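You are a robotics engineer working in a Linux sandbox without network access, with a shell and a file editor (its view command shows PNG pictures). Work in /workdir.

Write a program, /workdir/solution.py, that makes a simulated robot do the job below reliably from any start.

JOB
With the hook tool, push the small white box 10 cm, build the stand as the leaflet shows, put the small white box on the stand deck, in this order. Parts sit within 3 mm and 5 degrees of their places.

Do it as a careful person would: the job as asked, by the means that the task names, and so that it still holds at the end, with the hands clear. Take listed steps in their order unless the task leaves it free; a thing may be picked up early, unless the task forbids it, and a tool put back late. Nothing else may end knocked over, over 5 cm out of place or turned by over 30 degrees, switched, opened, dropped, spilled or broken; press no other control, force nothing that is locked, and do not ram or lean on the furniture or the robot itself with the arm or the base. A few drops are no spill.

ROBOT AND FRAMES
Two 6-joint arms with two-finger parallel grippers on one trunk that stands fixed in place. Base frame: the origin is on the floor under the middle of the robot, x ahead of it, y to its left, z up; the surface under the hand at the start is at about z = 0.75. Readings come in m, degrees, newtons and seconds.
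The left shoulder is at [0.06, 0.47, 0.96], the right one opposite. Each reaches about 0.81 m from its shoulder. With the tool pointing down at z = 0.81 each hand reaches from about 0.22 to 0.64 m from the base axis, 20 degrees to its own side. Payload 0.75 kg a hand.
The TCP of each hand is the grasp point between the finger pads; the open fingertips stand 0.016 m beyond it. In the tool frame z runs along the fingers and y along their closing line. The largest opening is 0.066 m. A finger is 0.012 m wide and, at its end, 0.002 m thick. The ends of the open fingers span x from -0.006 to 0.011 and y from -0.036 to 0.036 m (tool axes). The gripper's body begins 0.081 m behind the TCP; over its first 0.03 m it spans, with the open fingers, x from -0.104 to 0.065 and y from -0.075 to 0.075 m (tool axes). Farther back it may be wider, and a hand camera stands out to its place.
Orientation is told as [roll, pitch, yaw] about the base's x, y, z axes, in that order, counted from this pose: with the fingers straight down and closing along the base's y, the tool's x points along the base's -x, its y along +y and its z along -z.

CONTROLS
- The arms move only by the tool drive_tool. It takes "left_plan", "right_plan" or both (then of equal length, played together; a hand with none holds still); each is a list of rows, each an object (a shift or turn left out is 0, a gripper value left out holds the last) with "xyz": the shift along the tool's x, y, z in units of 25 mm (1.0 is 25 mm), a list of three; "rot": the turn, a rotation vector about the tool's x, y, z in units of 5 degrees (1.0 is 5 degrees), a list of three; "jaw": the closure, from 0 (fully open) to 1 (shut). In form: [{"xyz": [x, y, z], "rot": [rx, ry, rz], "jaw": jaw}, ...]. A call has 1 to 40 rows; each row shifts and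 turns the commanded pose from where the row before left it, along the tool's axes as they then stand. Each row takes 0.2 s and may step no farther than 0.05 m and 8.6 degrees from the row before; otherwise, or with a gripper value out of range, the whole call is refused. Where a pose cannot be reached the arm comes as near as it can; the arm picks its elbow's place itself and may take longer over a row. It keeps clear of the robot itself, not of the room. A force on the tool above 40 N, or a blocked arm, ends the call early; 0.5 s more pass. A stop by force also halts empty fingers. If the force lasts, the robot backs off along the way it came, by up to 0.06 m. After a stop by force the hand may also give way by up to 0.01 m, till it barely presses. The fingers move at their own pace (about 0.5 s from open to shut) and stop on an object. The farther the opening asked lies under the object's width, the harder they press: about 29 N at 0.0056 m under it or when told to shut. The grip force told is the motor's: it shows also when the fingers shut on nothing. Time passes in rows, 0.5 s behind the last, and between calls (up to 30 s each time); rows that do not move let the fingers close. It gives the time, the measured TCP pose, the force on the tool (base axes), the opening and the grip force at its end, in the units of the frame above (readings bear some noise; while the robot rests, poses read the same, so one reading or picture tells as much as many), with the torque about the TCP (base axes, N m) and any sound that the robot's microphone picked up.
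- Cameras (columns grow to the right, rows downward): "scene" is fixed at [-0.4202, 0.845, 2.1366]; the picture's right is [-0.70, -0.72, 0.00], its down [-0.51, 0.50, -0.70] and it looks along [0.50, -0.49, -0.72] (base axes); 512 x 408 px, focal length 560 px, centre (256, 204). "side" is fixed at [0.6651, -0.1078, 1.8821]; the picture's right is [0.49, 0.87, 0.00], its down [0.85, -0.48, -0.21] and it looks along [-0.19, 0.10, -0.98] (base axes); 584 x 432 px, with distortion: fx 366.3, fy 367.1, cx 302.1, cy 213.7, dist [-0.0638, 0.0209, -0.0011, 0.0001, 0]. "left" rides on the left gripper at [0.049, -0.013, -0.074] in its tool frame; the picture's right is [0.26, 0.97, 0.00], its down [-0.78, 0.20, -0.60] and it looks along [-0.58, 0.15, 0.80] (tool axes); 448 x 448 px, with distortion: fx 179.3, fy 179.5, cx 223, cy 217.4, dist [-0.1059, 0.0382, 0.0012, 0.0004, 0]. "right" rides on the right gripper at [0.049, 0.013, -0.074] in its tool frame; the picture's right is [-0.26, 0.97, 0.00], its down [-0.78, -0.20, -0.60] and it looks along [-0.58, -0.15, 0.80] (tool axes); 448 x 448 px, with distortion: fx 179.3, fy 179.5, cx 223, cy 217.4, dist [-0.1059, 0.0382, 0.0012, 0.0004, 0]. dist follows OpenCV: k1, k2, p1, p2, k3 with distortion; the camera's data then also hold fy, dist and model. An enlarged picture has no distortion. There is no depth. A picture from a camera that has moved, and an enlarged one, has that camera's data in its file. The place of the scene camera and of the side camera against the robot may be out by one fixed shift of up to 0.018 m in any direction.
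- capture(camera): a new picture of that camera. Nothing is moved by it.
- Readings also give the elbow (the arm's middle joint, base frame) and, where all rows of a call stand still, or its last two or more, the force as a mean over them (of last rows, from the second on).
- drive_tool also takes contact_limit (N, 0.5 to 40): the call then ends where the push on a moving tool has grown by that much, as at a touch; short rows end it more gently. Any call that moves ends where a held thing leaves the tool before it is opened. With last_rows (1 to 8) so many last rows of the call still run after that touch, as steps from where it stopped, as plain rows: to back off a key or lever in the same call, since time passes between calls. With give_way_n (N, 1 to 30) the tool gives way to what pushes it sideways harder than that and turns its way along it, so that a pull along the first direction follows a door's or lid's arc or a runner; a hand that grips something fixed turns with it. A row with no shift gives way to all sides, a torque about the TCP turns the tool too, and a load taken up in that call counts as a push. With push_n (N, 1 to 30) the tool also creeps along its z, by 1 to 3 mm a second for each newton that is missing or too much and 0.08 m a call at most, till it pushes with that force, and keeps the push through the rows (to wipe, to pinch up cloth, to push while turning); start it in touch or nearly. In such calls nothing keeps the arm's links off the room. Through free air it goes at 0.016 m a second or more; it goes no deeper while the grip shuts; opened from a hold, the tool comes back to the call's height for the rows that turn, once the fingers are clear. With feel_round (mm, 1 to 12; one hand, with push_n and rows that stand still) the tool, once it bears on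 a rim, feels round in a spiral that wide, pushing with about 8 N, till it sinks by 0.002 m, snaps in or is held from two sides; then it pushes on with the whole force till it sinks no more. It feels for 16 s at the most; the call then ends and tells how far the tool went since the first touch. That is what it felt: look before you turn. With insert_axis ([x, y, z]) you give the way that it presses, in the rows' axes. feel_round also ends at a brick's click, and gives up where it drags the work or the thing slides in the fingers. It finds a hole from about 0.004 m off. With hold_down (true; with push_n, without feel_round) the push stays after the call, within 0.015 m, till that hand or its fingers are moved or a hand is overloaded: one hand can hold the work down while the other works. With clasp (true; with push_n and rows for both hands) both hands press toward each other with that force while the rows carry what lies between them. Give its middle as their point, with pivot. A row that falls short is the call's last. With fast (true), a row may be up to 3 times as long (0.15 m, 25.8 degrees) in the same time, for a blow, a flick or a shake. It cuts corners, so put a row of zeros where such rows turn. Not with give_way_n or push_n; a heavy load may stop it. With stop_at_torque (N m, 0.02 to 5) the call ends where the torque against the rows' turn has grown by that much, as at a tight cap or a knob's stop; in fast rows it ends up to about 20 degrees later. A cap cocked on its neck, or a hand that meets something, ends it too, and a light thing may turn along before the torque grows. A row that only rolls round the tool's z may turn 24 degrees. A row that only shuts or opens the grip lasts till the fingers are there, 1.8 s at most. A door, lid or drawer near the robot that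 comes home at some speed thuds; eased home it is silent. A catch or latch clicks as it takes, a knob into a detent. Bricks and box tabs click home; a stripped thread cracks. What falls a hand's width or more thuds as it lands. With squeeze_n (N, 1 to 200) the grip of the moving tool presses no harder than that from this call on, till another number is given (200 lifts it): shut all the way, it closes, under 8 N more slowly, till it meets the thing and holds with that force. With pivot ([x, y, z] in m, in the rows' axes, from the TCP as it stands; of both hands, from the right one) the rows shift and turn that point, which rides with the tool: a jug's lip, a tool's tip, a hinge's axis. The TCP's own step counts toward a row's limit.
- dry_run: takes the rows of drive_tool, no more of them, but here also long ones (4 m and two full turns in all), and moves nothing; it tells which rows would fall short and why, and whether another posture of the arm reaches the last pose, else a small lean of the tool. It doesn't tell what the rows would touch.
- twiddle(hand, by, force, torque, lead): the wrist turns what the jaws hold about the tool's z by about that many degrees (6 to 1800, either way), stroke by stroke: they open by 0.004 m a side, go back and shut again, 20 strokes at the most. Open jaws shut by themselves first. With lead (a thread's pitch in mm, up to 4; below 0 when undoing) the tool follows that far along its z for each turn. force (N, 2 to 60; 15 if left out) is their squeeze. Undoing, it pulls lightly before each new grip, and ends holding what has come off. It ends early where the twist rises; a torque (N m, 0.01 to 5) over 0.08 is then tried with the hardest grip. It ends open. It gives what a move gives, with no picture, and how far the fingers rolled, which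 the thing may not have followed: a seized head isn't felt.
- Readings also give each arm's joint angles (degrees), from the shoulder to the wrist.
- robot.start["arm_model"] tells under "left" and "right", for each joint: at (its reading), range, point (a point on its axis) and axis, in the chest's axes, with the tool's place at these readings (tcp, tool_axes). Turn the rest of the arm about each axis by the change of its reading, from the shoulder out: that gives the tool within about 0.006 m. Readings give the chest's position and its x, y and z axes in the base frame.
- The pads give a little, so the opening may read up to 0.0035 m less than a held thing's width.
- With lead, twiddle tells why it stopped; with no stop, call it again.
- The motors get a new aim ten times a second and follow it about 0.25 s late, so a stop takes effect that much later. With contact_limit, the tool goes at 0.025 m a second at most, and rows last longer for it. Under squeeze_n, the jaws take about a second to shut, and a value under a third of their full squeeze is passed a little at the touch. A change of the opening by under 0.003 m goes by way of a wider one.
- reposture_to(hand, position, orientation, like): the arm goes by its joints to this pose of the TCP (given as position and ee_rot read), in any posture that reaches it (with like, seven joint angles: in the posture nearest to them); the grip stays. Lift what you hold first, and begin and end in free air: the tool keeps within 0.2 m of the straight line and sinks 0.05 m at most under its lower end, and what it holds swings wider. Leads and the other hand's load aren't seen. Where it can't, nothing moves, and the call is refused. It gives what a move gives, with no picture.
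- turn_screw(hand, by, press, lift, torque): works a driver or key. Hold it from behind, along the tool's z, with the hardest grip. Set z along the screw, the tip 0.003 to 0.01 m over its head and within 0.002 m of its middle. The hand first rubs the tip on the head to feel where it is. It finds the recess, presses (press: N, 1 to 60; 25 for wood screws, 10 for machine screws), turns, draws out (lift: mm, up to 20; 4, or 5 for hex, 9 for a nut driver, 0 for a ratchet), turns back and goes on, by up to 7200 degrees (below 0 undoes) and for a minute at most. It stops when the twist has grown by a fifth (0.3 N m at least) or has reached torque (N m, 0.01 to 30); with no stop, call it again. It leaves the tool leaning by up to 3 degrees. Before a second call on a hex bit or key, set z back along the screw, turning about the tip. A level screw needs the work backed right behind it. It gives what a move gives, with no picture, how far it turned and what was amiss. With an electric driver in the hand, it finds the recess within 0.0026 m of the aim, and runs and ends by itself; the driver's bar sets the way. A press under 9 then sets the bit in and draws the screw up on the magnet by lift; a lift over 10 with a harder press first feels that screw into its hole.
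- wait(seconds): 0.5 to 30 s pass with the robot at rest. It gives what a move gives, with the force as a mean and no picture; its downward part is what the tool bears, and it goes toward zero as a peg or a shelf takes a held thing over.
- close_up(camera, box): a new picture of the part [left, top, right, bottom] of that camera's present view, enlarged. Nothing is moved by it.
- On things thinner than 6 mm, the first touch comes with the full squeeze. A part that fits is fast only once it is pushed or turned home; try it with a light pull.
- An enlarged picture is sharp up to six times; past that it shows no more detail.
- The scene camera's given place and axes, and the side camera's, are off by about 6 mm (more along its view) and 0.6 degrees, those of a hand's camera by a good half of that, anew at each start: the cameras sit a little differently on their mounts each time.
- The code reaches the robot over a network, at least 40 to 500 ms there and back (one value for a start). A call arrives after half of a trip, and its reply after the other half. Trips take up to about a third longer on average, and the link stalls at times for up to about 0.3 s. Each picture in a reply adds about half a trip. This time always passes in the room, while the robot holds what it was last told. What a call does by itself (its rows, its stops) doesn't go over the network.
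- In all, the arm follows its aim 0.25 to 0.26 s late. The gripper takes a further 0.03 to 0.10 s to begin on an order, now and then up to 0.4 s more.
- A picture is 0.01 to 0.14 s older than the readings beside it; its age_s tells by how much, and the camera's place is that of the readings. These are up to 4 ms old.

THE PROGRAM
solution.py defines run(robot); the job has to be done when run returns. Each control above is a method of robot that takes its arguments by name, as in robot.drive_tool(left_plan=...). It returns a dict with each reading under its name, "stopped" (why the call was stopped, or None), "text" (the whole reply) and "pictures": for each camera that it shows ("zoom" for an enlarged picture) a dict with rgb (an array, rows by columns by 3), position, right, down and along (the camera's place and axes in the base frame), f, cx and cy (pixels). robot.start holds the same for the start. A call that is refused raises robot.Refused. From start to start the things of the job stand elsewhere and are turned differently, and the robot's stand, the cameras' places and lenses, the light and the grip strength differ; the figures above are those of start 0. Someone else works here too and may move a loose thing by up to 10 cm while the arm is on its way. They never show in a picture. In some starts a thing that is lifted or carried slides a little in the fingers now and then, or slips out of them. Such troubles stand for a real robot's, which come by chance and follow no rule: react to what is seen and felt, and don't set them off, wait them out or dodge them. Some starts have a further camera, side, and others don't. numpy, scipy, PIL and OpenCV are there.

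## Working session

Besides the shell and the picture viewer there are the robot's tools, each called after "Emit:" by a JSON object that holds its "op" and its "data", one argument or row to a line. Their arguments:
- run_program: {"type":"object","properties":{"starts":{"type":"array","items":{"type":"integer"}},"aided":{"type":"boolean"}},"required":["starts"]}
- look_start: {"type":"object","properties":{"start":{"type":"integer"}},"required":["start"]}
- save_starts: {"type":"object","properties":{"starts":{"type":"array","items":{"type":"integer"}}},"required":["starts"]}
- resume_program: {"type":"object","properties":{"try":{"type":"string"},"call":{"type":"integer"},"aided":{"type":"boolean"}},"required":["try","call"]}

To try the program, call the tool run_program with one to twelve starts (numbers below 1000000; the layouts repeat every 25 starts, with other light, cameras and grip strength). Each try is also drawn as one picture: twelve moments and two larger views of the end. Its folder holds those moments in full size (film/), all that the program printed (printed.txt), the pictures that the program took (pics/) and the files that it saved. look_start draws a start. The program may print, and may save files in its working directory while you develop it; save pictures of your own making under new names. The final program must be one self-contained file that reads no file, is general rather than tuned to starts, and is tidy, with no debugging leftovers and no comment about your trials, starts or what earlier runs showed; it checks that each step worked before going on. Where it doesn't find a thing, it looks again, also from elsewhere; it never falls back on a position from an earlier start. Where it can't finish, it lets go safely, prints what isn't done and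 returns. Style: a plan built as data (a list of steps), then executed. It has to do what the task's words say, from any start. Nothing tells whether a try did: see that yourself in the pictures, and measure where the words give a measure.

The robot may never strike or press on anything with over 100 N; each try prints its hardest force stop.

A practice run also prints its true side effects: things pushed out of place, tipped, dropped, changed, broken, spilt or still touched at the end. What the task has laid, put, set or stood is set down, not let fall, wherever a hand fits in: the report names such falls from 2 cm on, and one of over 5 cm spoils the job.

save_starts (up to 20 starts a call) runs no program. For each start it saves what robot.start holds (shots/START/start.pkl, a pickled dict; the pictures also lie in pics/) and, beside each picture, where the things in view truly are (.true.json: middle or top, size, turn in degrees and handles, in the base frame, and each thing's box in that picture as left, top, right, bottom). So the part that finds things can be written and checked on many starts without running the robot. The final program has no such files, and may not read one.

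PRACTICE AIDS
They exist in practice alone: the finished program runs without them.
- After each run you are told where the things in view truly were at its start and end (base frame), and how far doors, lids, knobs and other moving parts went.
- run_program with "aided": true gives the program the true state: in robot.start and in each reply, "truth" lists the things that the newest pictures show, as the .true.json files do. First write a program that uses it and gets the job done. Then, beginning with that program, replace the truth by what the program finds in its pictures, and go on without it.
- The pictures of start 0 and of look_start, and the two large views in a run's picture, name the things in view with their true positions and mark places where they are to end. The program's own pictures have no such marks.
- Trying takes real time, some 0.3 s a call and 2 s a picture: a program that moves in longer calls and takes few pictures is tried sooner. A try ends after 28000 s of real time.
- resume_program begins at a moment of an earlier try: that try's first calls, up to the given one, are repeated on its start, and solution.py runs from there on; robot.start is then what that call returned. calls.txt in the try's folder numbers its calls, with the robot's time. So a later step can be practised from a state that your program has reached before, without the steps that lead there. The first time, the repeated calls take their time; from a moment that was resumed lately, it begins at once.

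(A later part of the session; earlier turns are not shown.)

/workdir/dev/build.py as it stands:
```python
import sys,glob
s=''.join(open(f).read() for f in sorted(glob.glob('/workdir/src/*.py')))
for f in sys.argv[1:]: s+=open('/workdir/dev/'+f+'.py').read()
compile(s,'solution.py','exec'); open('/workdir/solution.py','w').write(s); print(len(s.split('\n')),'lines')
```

View /tmp/a.png

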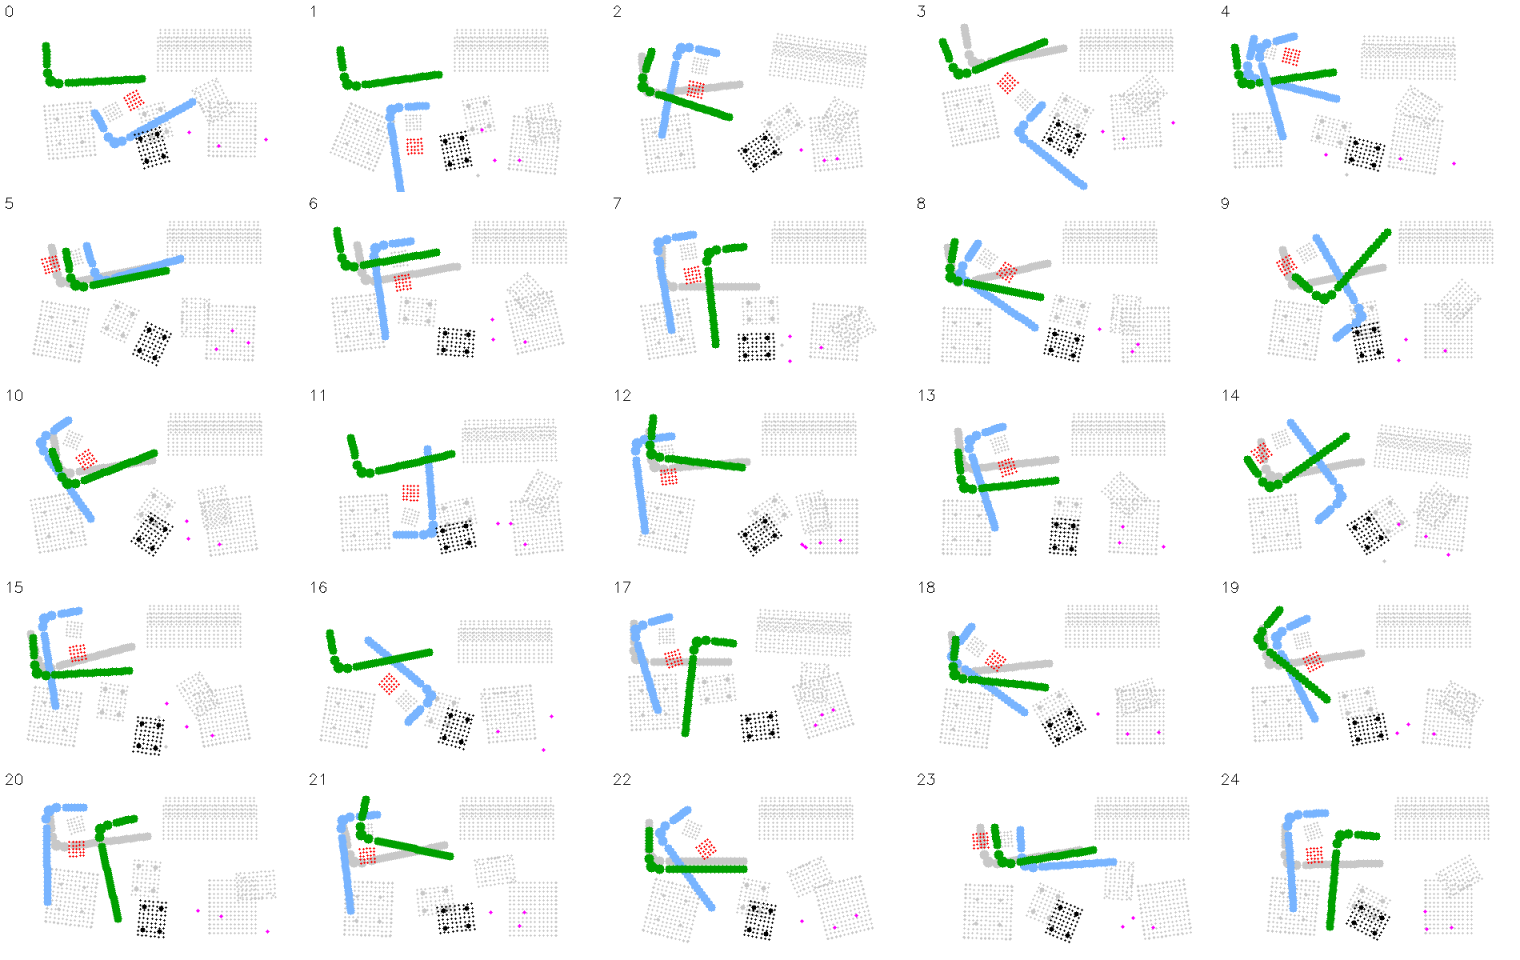

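```bash
cd /workdir; tail -1 /tmp/fa.txt; cp -r src bak/src_029; python dev/build.py tail full
```

```text
12 63s rows 2221 hook:l41/12>8 base:r207/24>25 leg:l0/31>21 leg:l0/31>20 leg:l1/25>30 leg:l1/26>29 deck:r22/32>35 red :r0/27>26 gree:r0/26>25 blue:r10/25>18 blue:r4/34>23 box:l0/20>22 hook:l13/10>15
2160 lines
```

Emit:
{"op": "run_program", "data": {
  "starts": [147,152,154,155,156,157,158,159,160,161,162,167]
}}

```text
start 147: the program ran to its end; ended at 1390 s after 687 calls; force stops 1, the hardest at 40 N; side effects: none; picture: runs/029_start147/film.png
truly, at the start (base frame, m): hook tool middle [0.669, 0.286, 0.771], turned -90.0 degrees; small white box middle [0.724, 0.303, 0.784], turned -114.0 degrees; stand base middle [0.419, 0.03, 0.764], turned -11.0 degrees; stand deck middle [0.514, -0.224, 0.773], turned -65.0 degrees; stand leg middle [0.43, 0.431, 0.794], turned -104.0 degrees; stand leg middle [0.405, 0.33, 0.794], turned -104.0 degrees; stand leg middle [0.324, 0.457, 0.794], turned -104.0 degrees; stand leg middle [0.298, 0.356, 0.794], turned -104.0 degrees; red marker post middle [0.288, -0.334, 0.787], turned -76.0 degrees; green marker post middle [0.34, -0.429, 0.78], turned 18.0 degrees; blue marker post middle [0.317, -0.187, 0.77], turned -83.0 degrees; stand deck top [0.509, -0.226, 0.766], turned -65.0 degrees; leg tray middle [0.364, 0.393, 0.76], turned -104.0 degrees; deck tray middle [0.376, -0.374, 0.758], turned -76.0 degrees
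truly, at the end (base frame, m): hook tool middle [0.669, 0.287, 0.771], turned -90.0 degrees; small white box middle [0.341, 0.006, 0.875], turned 164.0 degrees; stand base middle [0.336, 0.005, 0.764], turned -15.0 degrees; stand deck middle [0.336, 0.005, 0.849], turned 164.0 degrees; stand leg middle [0.296, 0.055, 0.802], turned 150.0 degrees; stand leg middle [0.376, -0.045, 0.802], turned 104.0 degrees; stand leg middle [0.396, 0.028, 0.802], turned 73.0 degrees; stand leg middle [0.276, -0.018, 0.802], turned 1.0 degrees; red marker post middle [0.394, -0.063, 0.874], turned 72.0 degrees; green marker post middle [0.252, -0.023, 0.868], turned -59.0 degrees; blue marker post middle [0.279, 0.073, 0.862], turned -144.0 degrees; stand deck top [0.338, 0.009, 0.841], turned 164.0 degrees; leg tray middle [0.364, 0.394, 0.76], turned -104.0 degrees; deck tray middle [0.376, -0.374, 0.758], turned -76.0 degrees; table scale tare button middle [0.444, 0.62, 0.769], slid to -0.0 (shut 0.0, open 0.002); table scale middle [0.53, 0.675, 0.759], turned -90.0 degrees
truly, parts that move: table scale tare button slides from 0 (shut) to 2 (open) mm: -0 at the start, -0 to -0 on the way, -0 at the end; test lamp switch turns from -7 (shut) to 7 (open) degrees: 7 at the start, 7 to 7 on the way, 7 at the end
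196 pushed 104.7
197   STOP 197 stopped in row 4 (right hand): the force on the tool passed its limit at 40 N (the readings are from after the stop); the commanded pose is now the measured one
687 Done.
687 calls 687 pics 160 clock 1390.4 cpu 332

start 152: the program ran to its end; ended at 1574 s after 696 calls; force stops 0; side effects: none; picture: runs/029_start152/film.png
truly, at the start (base frame, m): hook tool middle [0.683, 0.312, 0.771], turned -84.0 degrees; small white box middle [0.705, 0.267, 0.784], turned -101.0 degrees; stand base middle [0.446, -0.104, 0.764], turned -56.0 degrees; stand deck middle [0.463, -0.345, 0.782], turned -30.0 degrees; stand leg middle [0.408, 0.468, 0.794], turned -83.0 degrees; stand leg middle [0.419, 0.365, 0.794], turned -83.0 degrees; stand leg middle [0.298, 0.456, 0.794], turned -83.0 degrees; stand leg middle [0.31, 0.352, 0.794], turned -83.0 degrees; red marker post middle [0.285, -0.286, 0.787], turned -84.0 degrees; green marker post middle [0.313, -0.092, 0.776], turned 10.0 degrees; blue marker post middle [0.29, -0.346, 0.774], turned -6.0 degrees; stand deck top [0.46, -0.349, 0.774], turned -30.0 degrees; leg tray middle [0.359, 0.41, 0.76], turned -83.0 degrees; deck tray middle [0.365, -0.339, 0.758], turned -84.0 degrees
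truly, at the end (base frame, m): hook tool middle [0.682, 0.313, 0.771], turned -83.0 degrees; small white box middle [0.328, -0.003, 0.875], turned 17.0 degrees; stand base middle [0.324, -0.003, 0.764], turned -72.0 degrees; stand deck middle [0.324, -0.004, 0.849], turned 107.0 degrees; stand leg middle [0.303, -0.064, 0.802], turned 85.0 degrees; stand leg middle [0.344, 0.058, 0.802], turned 175.0 degrees; stand leg middle [0.272, 0.035, 0.802], turned 100.0 degrees; stand leg middle [0.376, -0.042, 0.802], turned -4.0 degrees; red marker post middle [0.298, -0.089, 0.874], turned -126.0 degrees; green marker post middle [0.254, 0.052, 0.868], turned -33.0 degrees; blue marker post middle [0.35, 0.082, 0.862], turned 133.0 degrees; stand deck top [0.328, -0.003, 0.841], turned 107.0 degrees; leg tray middle [0.359, 0.41, 0.76], turned -83.0 degrees; deck tray middle [0.365, -0.339, 0.758], turned -84.0 degrees; table scale tare button middle [0.444, 0.62, 0.769], slid to -0.0 (shut 0.0, open 0.002); table scale middle [0.53, 0.675, 0.759], turned -90.0 degrees
truly, parts that move: table scale tare button slides from 0 (shut) to 2 (open) mm: -0 at the start, -0 to -0 on the way, -0 at the end; test lamp switch turns from -7 (shut) to 7 (open) degrees: 7 at the start, 7 to 7 on the way, 7 at the end
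166 pushed 108.5
696 Done.
696 calls 696 pics 158 clock 1573.7 cpu 347

start 154: the program ran to its end; ended at 1653 s after 755 calls; force stops 0; side effects: none; picture: runs/029_start154/film.png
truly, at the start (base frame, m): hook tool middle [0.73, 0.376, 0.771], turned -82.0 degrees; small white box middle [0.774, 0.447, 0.784], turned -104.0 degrees; stand base middle [0.411, 0.164, 0.764], turned -104.0 degrees; stand deck middle [0.52, -0.23, 0.775], turned -123.0 degrees; stand leg middle [0.429, 0.547, 0.794], turned -88.0 degrees; stand leg middle [0.432, 0.443, 0.794], turned -88.0 degrees; stand leg middle [0.318, 0.544, 0.794], turned -88.0 degrees; stand leg middle [0.322, 0.44, 0.794], turned -88.0 degrees; red marker post middle [0.292, -0.143, 0.787], turned -99.0 degrees; green marker post middle [0.218, 0.094, 0.776], turned 113.0 degrees; blue marker post middle [0.268, -0.384, 0.77], turned 77.0 degrees; stand deck top [0.515, -0.228, 0.767], turned -123.0 degrees; deck tray middle [0.358, -0.213, 0.758], turned -99.0 degrees; leg tray middle [0.375, 0.494, 0.76], turned -88.0 degrees; box stand leaflet middle [0.741, -0.181, 0.883], turned -91.0 degrees; table scale tare button middle [0.444, 0.72, 0.769], slid to -0.0 (shut 0.0, open 0.002)
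truly, at the end (base frame, m): hook tool middle [0.729, 0.376, 0.771], turned -81.0 degrees; small white box middle [0.309, 0.025, 0.875], turned 85.0 degrees; stand base middle [0.314, 0.024, 0.764], turned -95.0 degrees; stand deck middle [0.314, 0.024, 0.849], turned -95.0 degrees; stand leg middle [0.356, 0.072, 0.802], turned 133.0 degrees; stand leg middle [0.272, -0.025, 0.802], turned 132.0 degrees; stand leg middle [0.28, 0.079, 0.802], turned 73.0 degrees; stand leg middle [0.348, -0.031, 0.802], turned -18.0 degrees; red marker post middle [0.371, 0.093, 0.874], turned 167.0 degrees; green marker post middle [0.357, -0.054, 0.868], turned -147.0 degrees; blue marker post middle [0.258, -0.046, 0.862], turned -18.0 degrees; stand deck top [0.31, 0.024, 0.841], turned -95.0 degrees; leg tray middle [0.375, 0.494, 0.76], turned -88.0 degrees; deck tray middle [0.358, -0.213, 0.758], turned -99.0 degrees; table scale tare button middle [0.444, 0.72, 0.769], slid to -0.0 (shut 0.0, open 0.002)
truly, parts that move: table scale tare button slides from 0 (shut) to 2 (open) mm: -0 at the start, -0 to -0 on the way, -0 at the end; test lamp switch turns from -7 (shut) to 7 (open) degrees: 7 at the start, 7 to 7 on the way, 7 at the end; tracker power switch turns from -7 (shut) to 7 (open) degrees: -7 at the start, -7 to -7 on the way, -7 at the end; log key slides from 0 (shut) to 5 (open) mm: -0 at the start, -0 to -0 on the way, -0 at the end
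221 pushed 107.2
755 Done.
755 calls 755 pics 186 clock 1653.3 cpu 430

start 155: the program ran to its end; ended at 1443 s after 705 calls; force stops 0; side effects: none; picture: runs/029_start155/film.png
truly, at the start (base frame, m): hook tool middle [0.707, 0.226, 0.771], turned -79.0 degrees; small white box middle [0.705, 0.349, 0.784], turned -74.0 degrees; stand base middle [0.423, 0.144, 0.764], turned -25.0 degrees; stand deck middle [0.439, -0.194, 0.773], turned -1.0 degrees; stand leg middle [0.44, 0.449, 0.794], turned -100.0 degrees; stand leg middle [0.422, 0.346, 0.794], turned -100.0 degrees; stand leg middle [0.331, 0.467, 0.794], turned -100.0 degrees; stand leg middle [0.314, 0.364, 0.794], turned -100.0 degrees; red marker post middle [0.299, -0.288, 0.787], turned -92.0 degrees; green marker post middle [0.382, -0.36, 0.78], turned 157.0 degrees; blue marker post middle [0.326, -0.431, 0.774], turned 93.0 degrees; stand deck top [0.439, -0.199, 0.766], turned -1.0 degrees; leg tray middle [0.377, 0.406, 0.76], turned -100.0 degrees; deck tray middle [0.371, -0.35, 0.758], turned -92.0 degrees; table scale tare button middle [0.444, 0.62, 0.769], slid to -0.0 (shut 0.0, open 0.002)
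truly, at the end (base frame, m): hook tool middle [0.707, 0.226, 0.771], turned -79.0 degrees; small white box middle [0.358, 0.01, 0.875], turned -83.0 degrees; stand base middle [0.352, 0.009, 0.764], turned -83.0 degrees; stand deck middle [0.352, 0.01, 0.849], turned 97.0 degrees; stand leg middle [0.308, 0.056, 0.802], turned 144.0 degrees; stand leg middle [0.32, -0.047, 0.802], turned 72.0 degrees; stand leg middle [0.383, 0.065, 0.802], turned -17.0 degrees; stand leg middle [0.396, -0.038, 0.802], turned -17.0 degrees; red marker post middle [0.311, -0.07, 0.874], turned -145.0 degrees; green marker post middle [0.294, 0.077, 0.868], turned 89.0 degrees; blue marker post middle [0.393, 0.089, 0.862], turned 56.0 degrees; stand deck top [0.356, 0.01, 0.841], turned 97.0 degrees; leg tray middle [0.377, 0.406, 0.76], turned -100.0 degrees; deck tray middle [0.371, -0.35, 0.758], turned -92.0 degrees; table scale tare button middle [0.444, 0.62, 0.769], slid to -0.0 (shut 0.0, open 0.002); table scale middle [0.53, 0.675, 0.759], turned -90.0 degrees
truly, parts that move: table scale tare button slides from 0 (shut) to 2 (open) mm: -0 at the start, -0 to -0 on the way, -0 at the end; test lamp switch turns from -7 (shut) to 7 (open) degrees: 7 at the start, 7 to 7 on the way, 7 at the end
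178 pushed 107.8
213   STOP 213 stopped in row 28 (left hand): the held thing left the tool; the commanded pose is now the measured one
214 Trying to draw the base within reach: the left arm was stopped (stopped in row 28 (left hand): the held thing left the tool; the commanded pose is now the measured one).
705 Done.
705 calls 705 pics 161 clock 1442.7 cpu 355

start 156: the program ran to its end; ended at 1490 s after 709 calls; force stops 0; side effects: none; picture: runs/029_start156/film.png
truly, at the start (base frame, m): hook tool middle [0.713, 0.219, 0.771], turned -80.0 degrees; small white box middle [0.701, 0.252, 0.784], turned -82.0 degrees; stand base middle [0.466, 0.172, 0.764], turned -95.0 degrees; stand deck middle [0.537, -0.329, 0.779], turned 41.0 degrees; stand leg middle [0.466, 0.494, 0.794], turned -84.0 degrees; stand leg middle [0.476, 0.391, 0.794], turned -84.0 degrees; stand leg middle [0.356, 0.483, 0.794], turned -84.0 degrees; stand leg middle [0.367, 0.379, 0.794], turned -84.0 degrees; red marker post middle [0.33, -0.309, 0.787], turned -77.0 degrees; green marker post middle [0.43, -0.164, 0.776], turned -69.0 degrees; blue marker post middle [0.34, -0.167, 0.77], turned -62.0 degrees; stand deck top [0.538, -0.333, 0.771], turned 41.0 degrees; leg tray middle [0.416, 0.437, 0.76], turned -84.0 degrees
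truly, at the end (base frame, m): hook tool middle [0.712, 0.219, 0.771], turned -80.0 degrees; small white box middle [0.327, 0.01, 0.875], turned -81.0 degrees; stand base middle [0.321, 0.014, 0.764], turned -81.0 degrees; stand deck middle [0.321, 0.013, 0.849], turned 99.0 degrees; stand leg middle [0.275, 0.059, 0.802], turned -165.0 degrees; stand leg middle [0.292, -0.044, 0.802], turned -150.0 degrees; stand leg middle [0.35, 0.071, 0.802], turned 135.0 degrees; stand leg middle [0.367, -0.032, 0.802], turned 0.0 degrees; red marker post middle [0.283, -0.068, 0.874], turned -114.0 degrees; green marker post middle [0.26, 0.078, 0.868], turned -90.0 degrees; blue marker post middle [0.358, 0.094, 0.862], turned -159.0 degrees; stand deck top [0.325, 0.013, 0.841], turned 99.0 degrees; leg tray middle [0.416, 0.436, 0.76], turned -84.0 degrees; deck tray middle [0.417, -0.351, 0.758], turned -77.0 degrees; table scale tare button middle [0.494, 0.62, 0.769], slid to -0.0 (shut 0.0, open 0.002)
truly, parts that move: table scale tare button slides from 0 (shut) to 2 (open) mm: -0 at the start, -0 to -0 on the way, -0 at the end; test lamp switch turns from -7 (shut) to 7 (open) degrees: 7 at the start, 7 to 7 on the way, 7 at the end
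150   STOP 150 stopped in row 13 (left hand): the held thing left the tool; the commanded pose is now the measured one
151 Trying to push the box with the hook: the left arm was stopped (stopped in row 13 (left hand): the held thing left the tool; the commanded pose is now the measured one).
220 pushed 106.7
248 Trying to draw the base within reach: the base isn't seen where it was.
709 Done.
709 calls 709 pics 167 clock 1489.6 cpu 360

start 157: the program ran to its end; ended at 1641 s after 671 calls; force stops 0; side effects: none; picture: runs/029_start157/film.png
truly, at the start (base frame, m): hook tool middle [0.66, 0.228, 0.771], turned -90.0 degrees; small white box middle [0.734, 0.319, 0.784], turned -80.0 degrees; stand base middle [0.47, -0.002, 0.764], turned -88.0 degrees; stand deck middle [0.393, -0.416, 0.78], turned -60.0 degrees; stand leg middle [0.435, 0.469, 0.794], turned -81.0 degrees; stand leg middle [0.451, 0.367, 0.794], turned -81.0 degrees; stand leg middle [0.326, 0.453, 0.794], turned -81.0 degrees; stand leg middle [0.342, 0.35, 0.794], turned -81.0 degrees; red marker post middle [0.304, -0.271, 0.787], turned -94.0 degrees; green marker post middle [0.316, -0.097, 0.776], turned -11.0 degrees; blue marker post middle [0.243, -0.135, 0.77], turned 6.0 degrees; stand deck top [0.389, -0.418, 0.772], turned -60.0 degrees; leg tray middle [0.388, 0.41, 0.76], turned -81.0 degrees; deck tray middle [0.375, -0.336, 0.758], turned -94.0 degrees; table scale tare button middle [0.444, 0.62, 0.769], slid to -0.0 (shut 0.0, open 0.002); box stand leaflet middle [0.705, -0.246, 0.883], turned -86.0 degrees
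truly, at the end (base frame, m): hook tool middle [0.661, 0.23, 0.771], turned -90.0 degrees; small white box middle [0.328, 0.027, 0.875], turned -64.0 degrees; stand base middle [0.323, 0.027, 0.764], turned -64.0 degrees; stand deck middle [0.323, 0.026, 0.849], turned 116.0 degrees; stand leg middle [0.38, -0.003, 0.802], turned 125.0 degrees; stand leg middle [0.334, 0.09, 0.802], turned -175.0 degrees; stand leg middle [0.266, 0.057, 0.802], turned 107.0 degrees; stand leg middle [0.312, -0.037, 0.802], turned 156.0 degrees; red marker post middle [0.311, -0.062, 0.874], turned -143.0 degrees; green marker post middle [0.245, 0.07, 0.868], turned -95.0 degrees; blue marker post middle [0.335, 0.115, 0.862], turned -74.0 degrees; stand deck top [0.327, 0.028, 0.841], turned 116.0 degrees; leg tray middle [0.388, 0.41, 0.76], turned -81.0 degrees; deck tray middle [0.375, -0.336, 0.758], turned -94.0 degrees; table scale tare button middle [0.444, 0.62, 0.769], slid to -0.0 (shut 0.0, open 0.002); table scale middle [0.53, 0.675, 0.759], turned -90.0 degrees
truly, parts that move: table scale tare button slides from 0 (shut) to 2 (open) mm: -0 at the start, -0 to -0 on the way, -0 at the end
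163 pushed 109.6
671 Done.
671 calls 671 pics 155 clock 1641.2 cpu 333

start 158: the program ran to its end; ended at 1527 s after 754 calls; force stops 0; side effects: none; picture: runs/029_start158/film.png
truly, at the start (base frame, m): hook tool middle [0.715, 0.298, 0.771], turned -77.0 degrees; small white box middle [0.702, 0.343, 0.784], turned -124.0 degrees; stand base middle [0.465, -0.026, 0.764], turned -104.0 degrees; stand deck middle [0.452, -0.275, 0.78], turned -6.0 degrees; stand leg middle [0.417, 0.486, 0.794], turned -92.0 degrees; stand leg middle [0.413, 0.383, 0.794], turned -92.0 degrees; stand leg middle [0.307, 0.49, 0.794], turned -92.0 degrees; stand leg middle [0.303, 0.386, 0.794], turned -92.0 degrees; red marker post middle [0.288, -0.306, 0.787], turned -89.0 degrees; green marker post middle [0.319, -0.331, 0.78], turned 170.0 degrees; blue marker post middle [0.388, -0.159, 0.77], turned -32.0 degrees; stand deck top [0.452, -0.28, 0.772], turned -6.0 degrees; leg tray middle [0.36, 0.436, 0.76], turned -92.0 degrees; deck tray middle [0.363, -0.365, 0.758], turned -89.0 degrees; table scale tare button middle [0.444, 0.62, 0.769], slid to -0.0 (shut 0.0, open 0.002); table scale middle [0.53, 0.675, 0.759], turned -90.0 degrees
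truly, at the end (base frame, m): hook tool middle [0.716, 0.298, 0.771], turned -77.0 degrees; small white box middle [0.34, -0.01, 0.875], turned -127.0 degrees; stand base middle [0.337, -0.004, 0.764], turned -127.0 degrees; stand deck middle [0.337, -0.005, 0.849], turned 53.0 degrees; stand leg middle [0.275, -0.023, 0.802], turned -173.0 degrees; stand leg middle [0.399, 0.014, 0.802], turned 116.0 degrees; stand leg middle [0.338, 0.06, 0.802], turned 124.0 degrees; stand leg middle [0.336, -0.068, 0.802], turned 110.0 degrees; red marker post middle [0.252, -0.034, 0.874], turned 173.0 degrees; green marker post middle [0.342, 0.084, 0.868], turned -48.0 degrees; blue marker post middle [0.421, 0.024, 0.862], turned -116.0 degrees; stand deck top [0.34, -0.007, 0.841], turned 53.0 degrees; leg tray middle [0.36, 0.436, 0.76], turned -92.0 degrees; deck tray middle [0.363, -0.365, 0.758], turned -89.0 degrees; table scale tare button middle [0.444, 0.62, 0.769], slid to -0.0 (shut 0.0, open 0.002); table scale middle [0.53, 0.675, 0.759], turned -90.0 degrees
truly, parts that move: table scale tare button slides from 0 (shut) to 2 (open) mm: -0 at the start, -0 to -0 on the way, -0 at the end
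185 pushed 107.0
754 Done.
754 calls 754 pics 174 clock 1526.5 cpu 367

start 159: the program ran to its end; ended at 2134 s after 677 calls; force stops 0; side effects: none; picture: runs/029_start159/film.png
truly, at the start (base frame, m): hook tool middle [0.7, 0.157, 0.771], turned -78.0 degrees; small white box middle [0.728, 0.272, 0.784], turned -59.0 degrees; stand base middle [0.426, 0.01, 0.764], turned -169.0 degrees; stand deck middle [0.507, -0.403, 0.777], turned 135.0 degrees; stand leg middle [0.445, 0.368, 0.794], turned -98.0 degrees; stand leg middle [0.43, 0.265, 0.794], turned -98.0 degrees; stand leg middle [0.336, 0.384, 0.794], turned -98.0 degrees; stand leg middle [0.321, 0.281, 0.794], turned -98.0 degrees; red marker post middle [0.292, -0.345, 0.787], turned -94.0 degrees; green marker post middle [0.248, -0.137, 0.776], turned 126.0 degrees; blue marker post middle [0.34, -0.169, 0.77], turned 169.0 degrees; stand deck top [0.509, -0.4, 0.769], turned 135.0 degrees; leg tray middle [0.383, 0.324, 0.76], turned -98.0 degrees; deck tray middle [0.362, -0.41, 0.758], turned -94.0 degrees
truly, at the end (base frame, m): hook tool middle [0.575, 0.203, 0.813], turned 47.0 degrees; small white box middle [0.727, 0.271, 0.785], turned -59.0 degrees; stand base middle [0.426, 0.01, 0.764], turned -169.0 degrees; stand deck middle [0.507, -0.403, 0.777], turned 135.0 degrees; stand leg middle [0.445, 0.368, 0.794], turned -98.0 degrees; stand leg middle [0.43, 0.265, 0.794], turned -98.0 degrees; stand leg middle [0.336, 0.384, 0.794], turned -98.0 degrees; stand leg middle [0.321, 0.281, 0.794], turned -98.0 degrees; red marker post middle [0.292, -0.345, 0.787], turned -94.0 degrees; green marker post middle [0.248, -0.137, 0.776], turned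 126.0 degrees; blue marker post middle [0.34, -0.169, 0.77], turned 169.0 degrees; stand deck top [0.509, -0.4, 0.769], turned 135.0 degrees; deck tray middle [0.362, -0.41, 0.758], turned -94.0 degrees; table scale tare button middle [0.444, 0.52, 0.769], slid to -0.0 (shut 0.0, open 0.002); leg tray middle [0.383, 0.324, 0.76], turned -98.0 degrees; table scale middle [0.53, 0.575, 0.759], turned -90.0 degrees
truly, parts that move: table scale tare button slides from 0 (shut) to 2 (open) mm: -0 at the start, -0 to -0 on the way, -0 at the end; test lamp switch turns from -7 (shut) to 7 (open) degrees: 7 at the start, 7 to 7 on the way, 7 at the end; tracker power switch turns from -7 (shut) to 7 (open) degrees: -7 at the start, -7 to -7 on the way, -7 at the end
156   STOP 156 stopped in row 8 (left hand): the held thing left the tool; the commanded pose is now the measured one
157 Trying to push the box with the hook: the left arm was stopped (stopped in row 8 (left hand): the held thing left the tool; the commanded pose is now the measured one).
264 Trying to push the box with the hook: the hook is nowhere to be seen.
369 Trying to push the box with the hook: the hook is nowhere to be seen.
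471 Trying to push the box with the hook: the hook is nowhere to be seen.
573 Trying to push the box with the hook: the hook is nowhere to be seen.
675 Trying to push the box with the hook: the hook is nowhere to be seen.
677 pushed 0.0
677 Not done: push the box with the hook; lay the hook down; draw the base within reach; press leg 1 into the base; press leg 2 into the base; press leg 3 into the base; press leg 4 into the base; put the
677 calls 677 pics 198 clock 2133.7 cpu 565

start 160: the program ran to its end; ended at 1475 s after 687 calls; force stops 1, the hardest at 40 N; side effects: none; picture: runs/029_start160/film.png
truly, at the start (base frame, m): hook tool middle [0.709, 0.22, 0.771], turned -81.0 degrees; small white box middle [0.75, 0.354, 0.784], turned -115.0 degrees; stand base middle [0.437, -0.012, 0.764], turned 146.0 degrees; stand deck middle [0.452, -0.279, 0.781], turned 9.0 degrees; stand leg middle [0.428, 0.48, 0.794], turned -80.0 degrees; stand leg middle [0.446, 0.377, 0.794], turned -80.0 degrees; stand leg middle [0.319, 0.461, 0.794], turned -80.0 degrees; stand leg middle [0.337, 0.359, 0.794], turned -80.0 degrees; red marker post middle [0.284, -0.3, 0.787], turned -82.0 degrees; green marker post middle [0.31, -0.164, 0.776], turned 156.0 degrees; blue marker post middle [0.389, -0.154, 0.77], turned -59.0 degrees; stand deck top [0.452, -0.283, 0.773], turned 9.0 degrees; leg tray middle [0.382, 0.419, 0.76], turned -80.0 degrees; deck tray middle [0.366, -0.349, 0.758], turned -82.0 degrees
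truly, at the end (base frame, m): hook tool middle [0.707, 0.221, 0.771], turned -82.0 degrees; small white box middle [0.347, -0.01, 0.875], turned 142.0 degrees; stand base middle [0.343, -0.011, 0.764], turned 143.0 degrees; stand deck middle [0.343, -0.011, 0.849], turned 143.0 degrees; stand leg middle [0.407, -0.012, 0.802], turned 107.0 degrees; stand leg middle [0.361, -0.073, 0.802], turned -12.0 degrees; stand leg middle [0.324, 0.051, 0.802], turned 107.0 degrees; stand leg middle [0.278, -0.01, 0.802], turned 137.0 degrees; red marker post middle [0.372, -0.096, 0.874], turned -150.0 degrees; green marker post middle [0.253, -0.007, 0.868], turned 58.0 degrees; blue marker post middle [0.314, 0.073, 0.862], turned -156.0 degrees; stand deck top [0.345, -0.008, 0.841], turned 143.0 degrees; leg tray middle [0.382, 0.419, 0.76], turned -80.0 degrees; deck tray middle [0.366, -0.349, 0.758], turned -82.0 degrees; table scale tare button middle [0.444, 0.62, 0.769], slid to -0.0 (shut 0.0, open 0.002); table scale middle [0.53, 0.675, 0.759], turned -90.0 degrees
truly, parts that move: table scale tare button slides from 0 (shut) to 2 (open) mm: -0 at the start, -0 to -0 on the way, -0 at the end
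188   STOP 188 stopped in row 5 (right hand): the force on the tool passed its limit at 40 N (the readings are from after the stop); the commanded pose is now the measured one
215 pushed 109.9
687 Done.
687 calls 687 pics 167 clock 1475.0 cpu 331

start 161: the program ran to its end; ended at 1456 s after 591 calls; force stops 0; side effects: none; picture: runs/029_start161/film.png
truly, at the start (base frame, m): hook tool middle [0.72, 0.246, 0.771], turned -77.0 degrees; small white box middle [0.406, 0.204, 0.784], turned -106.0 degrees; stand base middle [0.42, -0.005, 0.764], turned -78.0 degrees; stand deck middle [0.514, -0.379, 0.777], turned -29.0 degrees; stand leg middle [0.433, 0.463, 0.794], turned -87.0 degrees; stand leg middle [0.439, 0.359, 0.794], turned -87.0 degrees; stand leg middle [0.323, 0.456, 0.794], turned -87.0 degrees; stand leg middle [0.329, 0.352, 0.794], turned -87.0 degrees; red marker post middle [0.285, -0.31, 0.787], turned -84.0 degrees; green marker post middle [0.376, -0.244, 0.776], turned -7.0 degrees; blue marker post middle [0.376, -0.186, 0.77], turned 165.0 degrees; stand deck top [0.511, -0.383, 0.769], turned -29.0 degrees; leg tray middle [0.381, 0.407, 0.76], turned -87.0 degrees; deck tray middle [0.366, -0.361, 0.758], turned -84.0 degrees
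truly, at the end (base frame, m): hook tool middle [0.721, 0.246, 0.771], turned -76.0 degrees; small white box middle [0.354, 0.025, 0.875], turned 31.0 degrees; stand base middle [0.35, 0.022, 0.764], turned -60.0 degrees; stand deck middle [0.35, 0.021, 0.849], turned 120.0 degrees; stand leg middle [0.291, 0.047, 0.802], turned 167.0 degrees; stand leg middle [0.409, -0.004, 0.802], turned -12.0 degrees; stand leg middle [0.344, -0.042, 0.802], turned 109.0 degrees; stand leg middle [0.357, 0.086, 0.802], turned 167.0 degrees; red marker post middle [0.344, -0.068, 0.874], turned 155.0 degrees; green marker post middle [0.269, 0.06, 0.868], turned 112.0 degrees; blue marker post middle [0.356, 0.11, 0.862], turned 59.0 degrees; stand deck top [0.353, 0.023, 0.841], turned 120.0 degrees; leg tray middle [0.381, 0.407, 0.76], turned -87.0 degrees; deck tray middle [0.366, -0.361, 0.758], turned -84.0 degrees; table scale tare button middle [0.444, 0.62, 0.769], slid to -0.0 (shut 0.0, open 0.002); table scale middle [0.53, 0.675, 0.759], turned -90.0 degrees
truly, parts that move: table scale tare button slides from 0 (shut) to 2 (open) mm: -0 at the start, -0 to -0 on the way, -0 at the end; test lamp switch turns from -7 (shut) to 7 (open) degrees: 7 at the start, 7 to 7 on the way, 7 at the end
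178 pushed 105.5
591 Done.
591 calls 591 pics 148 clock 1455.7 cpu 300

start 162: the program ran to its end; ended at 1487 s after 700 calls; force stops 0; side effects: none; picture: runs/029_start162/film.png
truly, at the start (base frame, m): hook tool middle [0.718, 0.279, 0.771], turned -85.0 degrees; small white box middle [0.691, 0.42, 0.784], turned -83.0 degrees; stand base middle [0.42, -0.045, 0.764], turned 124.0 degrees; stand deck middle [0.428, -0.239, 0.78], turned -167.0 degrees; stand leg middle [0.445, 0.458, 0.794], turned -100.0 degrees; stand leg middle [0.427, 0.356, 0.794], turned -100.0 degrees; stand leg middle [0.337, 0.478, 0.794], turned -100.0 degrees; stand leg middle [0.318, 0.376, 0.794], turned -100.0 degrees; red marker post middle [0.29, -0.27, 0.787], turned -90.0 degrees; green marker post middle [0.303, -0.36, 0.78], turned -100.0 degrees; blue marker post middle [0.277, -0.197, 0.758], turned 140.0 degrees; stand deck top [0.427, -0.236, 0.771], turned -167.0 degrees; deck tray middle [0.365, -0.33, 0.758], turned -90.0 degrees; leg tray middle [0.382, 0.417, 0.76], turned -100.0 degrees
truly, at the end (base frame, m): hook tool middle [0.719, 0.278, 0.771], turned -85.0 degrees; small white box middle [0.342, -0.011, 0.875], turned 29.0 degrees; stand base middle [0.339, -0.012, 0.764], turned 119.0 degrees; stand deck middle [0.339, -0.012, 0.849], turned 119.0 degrees; stand leg middle [0.28, 0.015, 0.802], turned 153.0 degrees; stand leg middle [0.347, 0.052, 0.802], turned 153.0 degrees; stand leg middle [0.397, -0.039, 0.802], turned 79.0 degrees; stand leg middle [0.331, -0.076, 0.802], turned -40.0 degrees; red marker post middle [0.331, -0.101, 0.874], turned 135.0 degrees; green marker post middle [0.259, 0.028,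 0.868], turned 49.0 degrees; blue marker post middle [0.347, 0.077, 0.862], turned -128.0 degrees; stand deck top [0.342, -0.01, 0.841], turned 119.0 degrees; leg tray middle [0.382, 0.417, 0.76], turned -100.0 degrees; deck tray middle [0.365, -0.33, 0.758], turned -90.0 degrees; table scale tare button middle [0.444, 0.62, 0.769], slid to -0.0 (shut 0.0, open 0.002); table scale middle [0.53, 0.675, 0.759], turned -90.0 degrees
truly, parts that move: table scale tare button slides from 0 (shut) to 2 (open) mm: -0 at the start, -0 to -0 on the way, -0 at the end; test lamp switch turns from -7 (shut) to 7 (open) degrees: 7 at the start, 7 to 7 on the way, 7 at the end
190 pushed 125.5
700 Done.
700 calls 700 pics 161 clock 1487.2 cpu 331

start 167: the program ran to its end; ended at 1265 s after 610 calls; force stops 0; side effects: none; picture: runs/029_start167/film.png
truly, at the start (base frame, m): hook tool middle [0.701, 0.354, 0.771], turned -90.0 degrees; small white box middle [0.732, 0.417, 0.784], turned -88.0 degrees; stand base middle [0.494, 0.192, 0.764], turned 97.0 degrees; stand deck middle [0.524, -0.243, 0.78], turned -4.0 degrees; stand leg middle [0.489, 0.528, 0.794], turned -87.0 degrees; stand leg middle [0.494, 0.424, 0.794], turned -87.0 degrees; stand leg middle [0.379, 0.523, 0.794], turned -87.0 degrees; stand leg middle [0.384, 0.419, 0.794], turned -87.0 degrees; red marker post middle [0.333, -0.247, 0.787], turned -73.0 degrees; green marker post middle [0.403, -0.325, 0.78], turned -55.0 degrees; blue marker post middle [0.379, -0.276, 0.774], turned 55.0 degrees; stand deck top [0.522, -0.247, 0.772], turned -4.0 degrees; leg tray middle [0.436, 0.474, 0.76], turned -87.0 degrees; deck tray middle [0.422, -0.282, 0.758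], turned -73.0 degrees
truly, at the end (base frame, m): hook tool middle [0.702, 0.354, 0.771], turned -90.0 degrees; small white box middle [0.348, 0.013, 0.875], turned -83.0 degrees; stand base middle [0.343, 0.013, 0.764], turned 97.0 degrees; stand deck middle [0.343, 0.012, 0.849], turned 97.0 degrees; stand leg middle [0.3, 0.06, 0.802], turned -156.0 degrees; stand leg middle [0.387, -0.034, 0.802], turned 159.0 degrees; stand leg middle [0.312, -0.043, 0.802], turned 53.0 degrees; stand leg middle [0.375, 0.069, 0.802], turned -51.0 degrees; red marker post middle [0.302, -0.067, 0.874], turned 99.0 degrees; green marker post middle [0.284, 0.08, 0.868], turned -125.0 degrees; blue marker post middle [0.384, 0.092, 0.862], turned -30.0 degrees; stand deck top [0.347, 0.013, 0.841], turned 97.0 degrees; leg tray middle [0.436, 0.474, 0.76], turned -87.0 degrees; deck tray middle [0.422, -0.282, 0.758], turned -73.0 degrees; table scale tare button middle [0.494, 0.67, 0.769], slid to -0.0 (shut 0.0, open 0.002)
truly, parts that move: table scale tare button slides from 0 (shut) to 2 (open) mm: -0 at the start, -0 to -0 on the way, -0 at the end; test lamp switch turns from -7 (shut) to 7 (open) degrees: 7 at the start, 7 to 7 on the way, 7 at the end
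174 pushed 109.1
610 Done.
610 calls 610 pics 147 clock 1264.5 cpu 292
```

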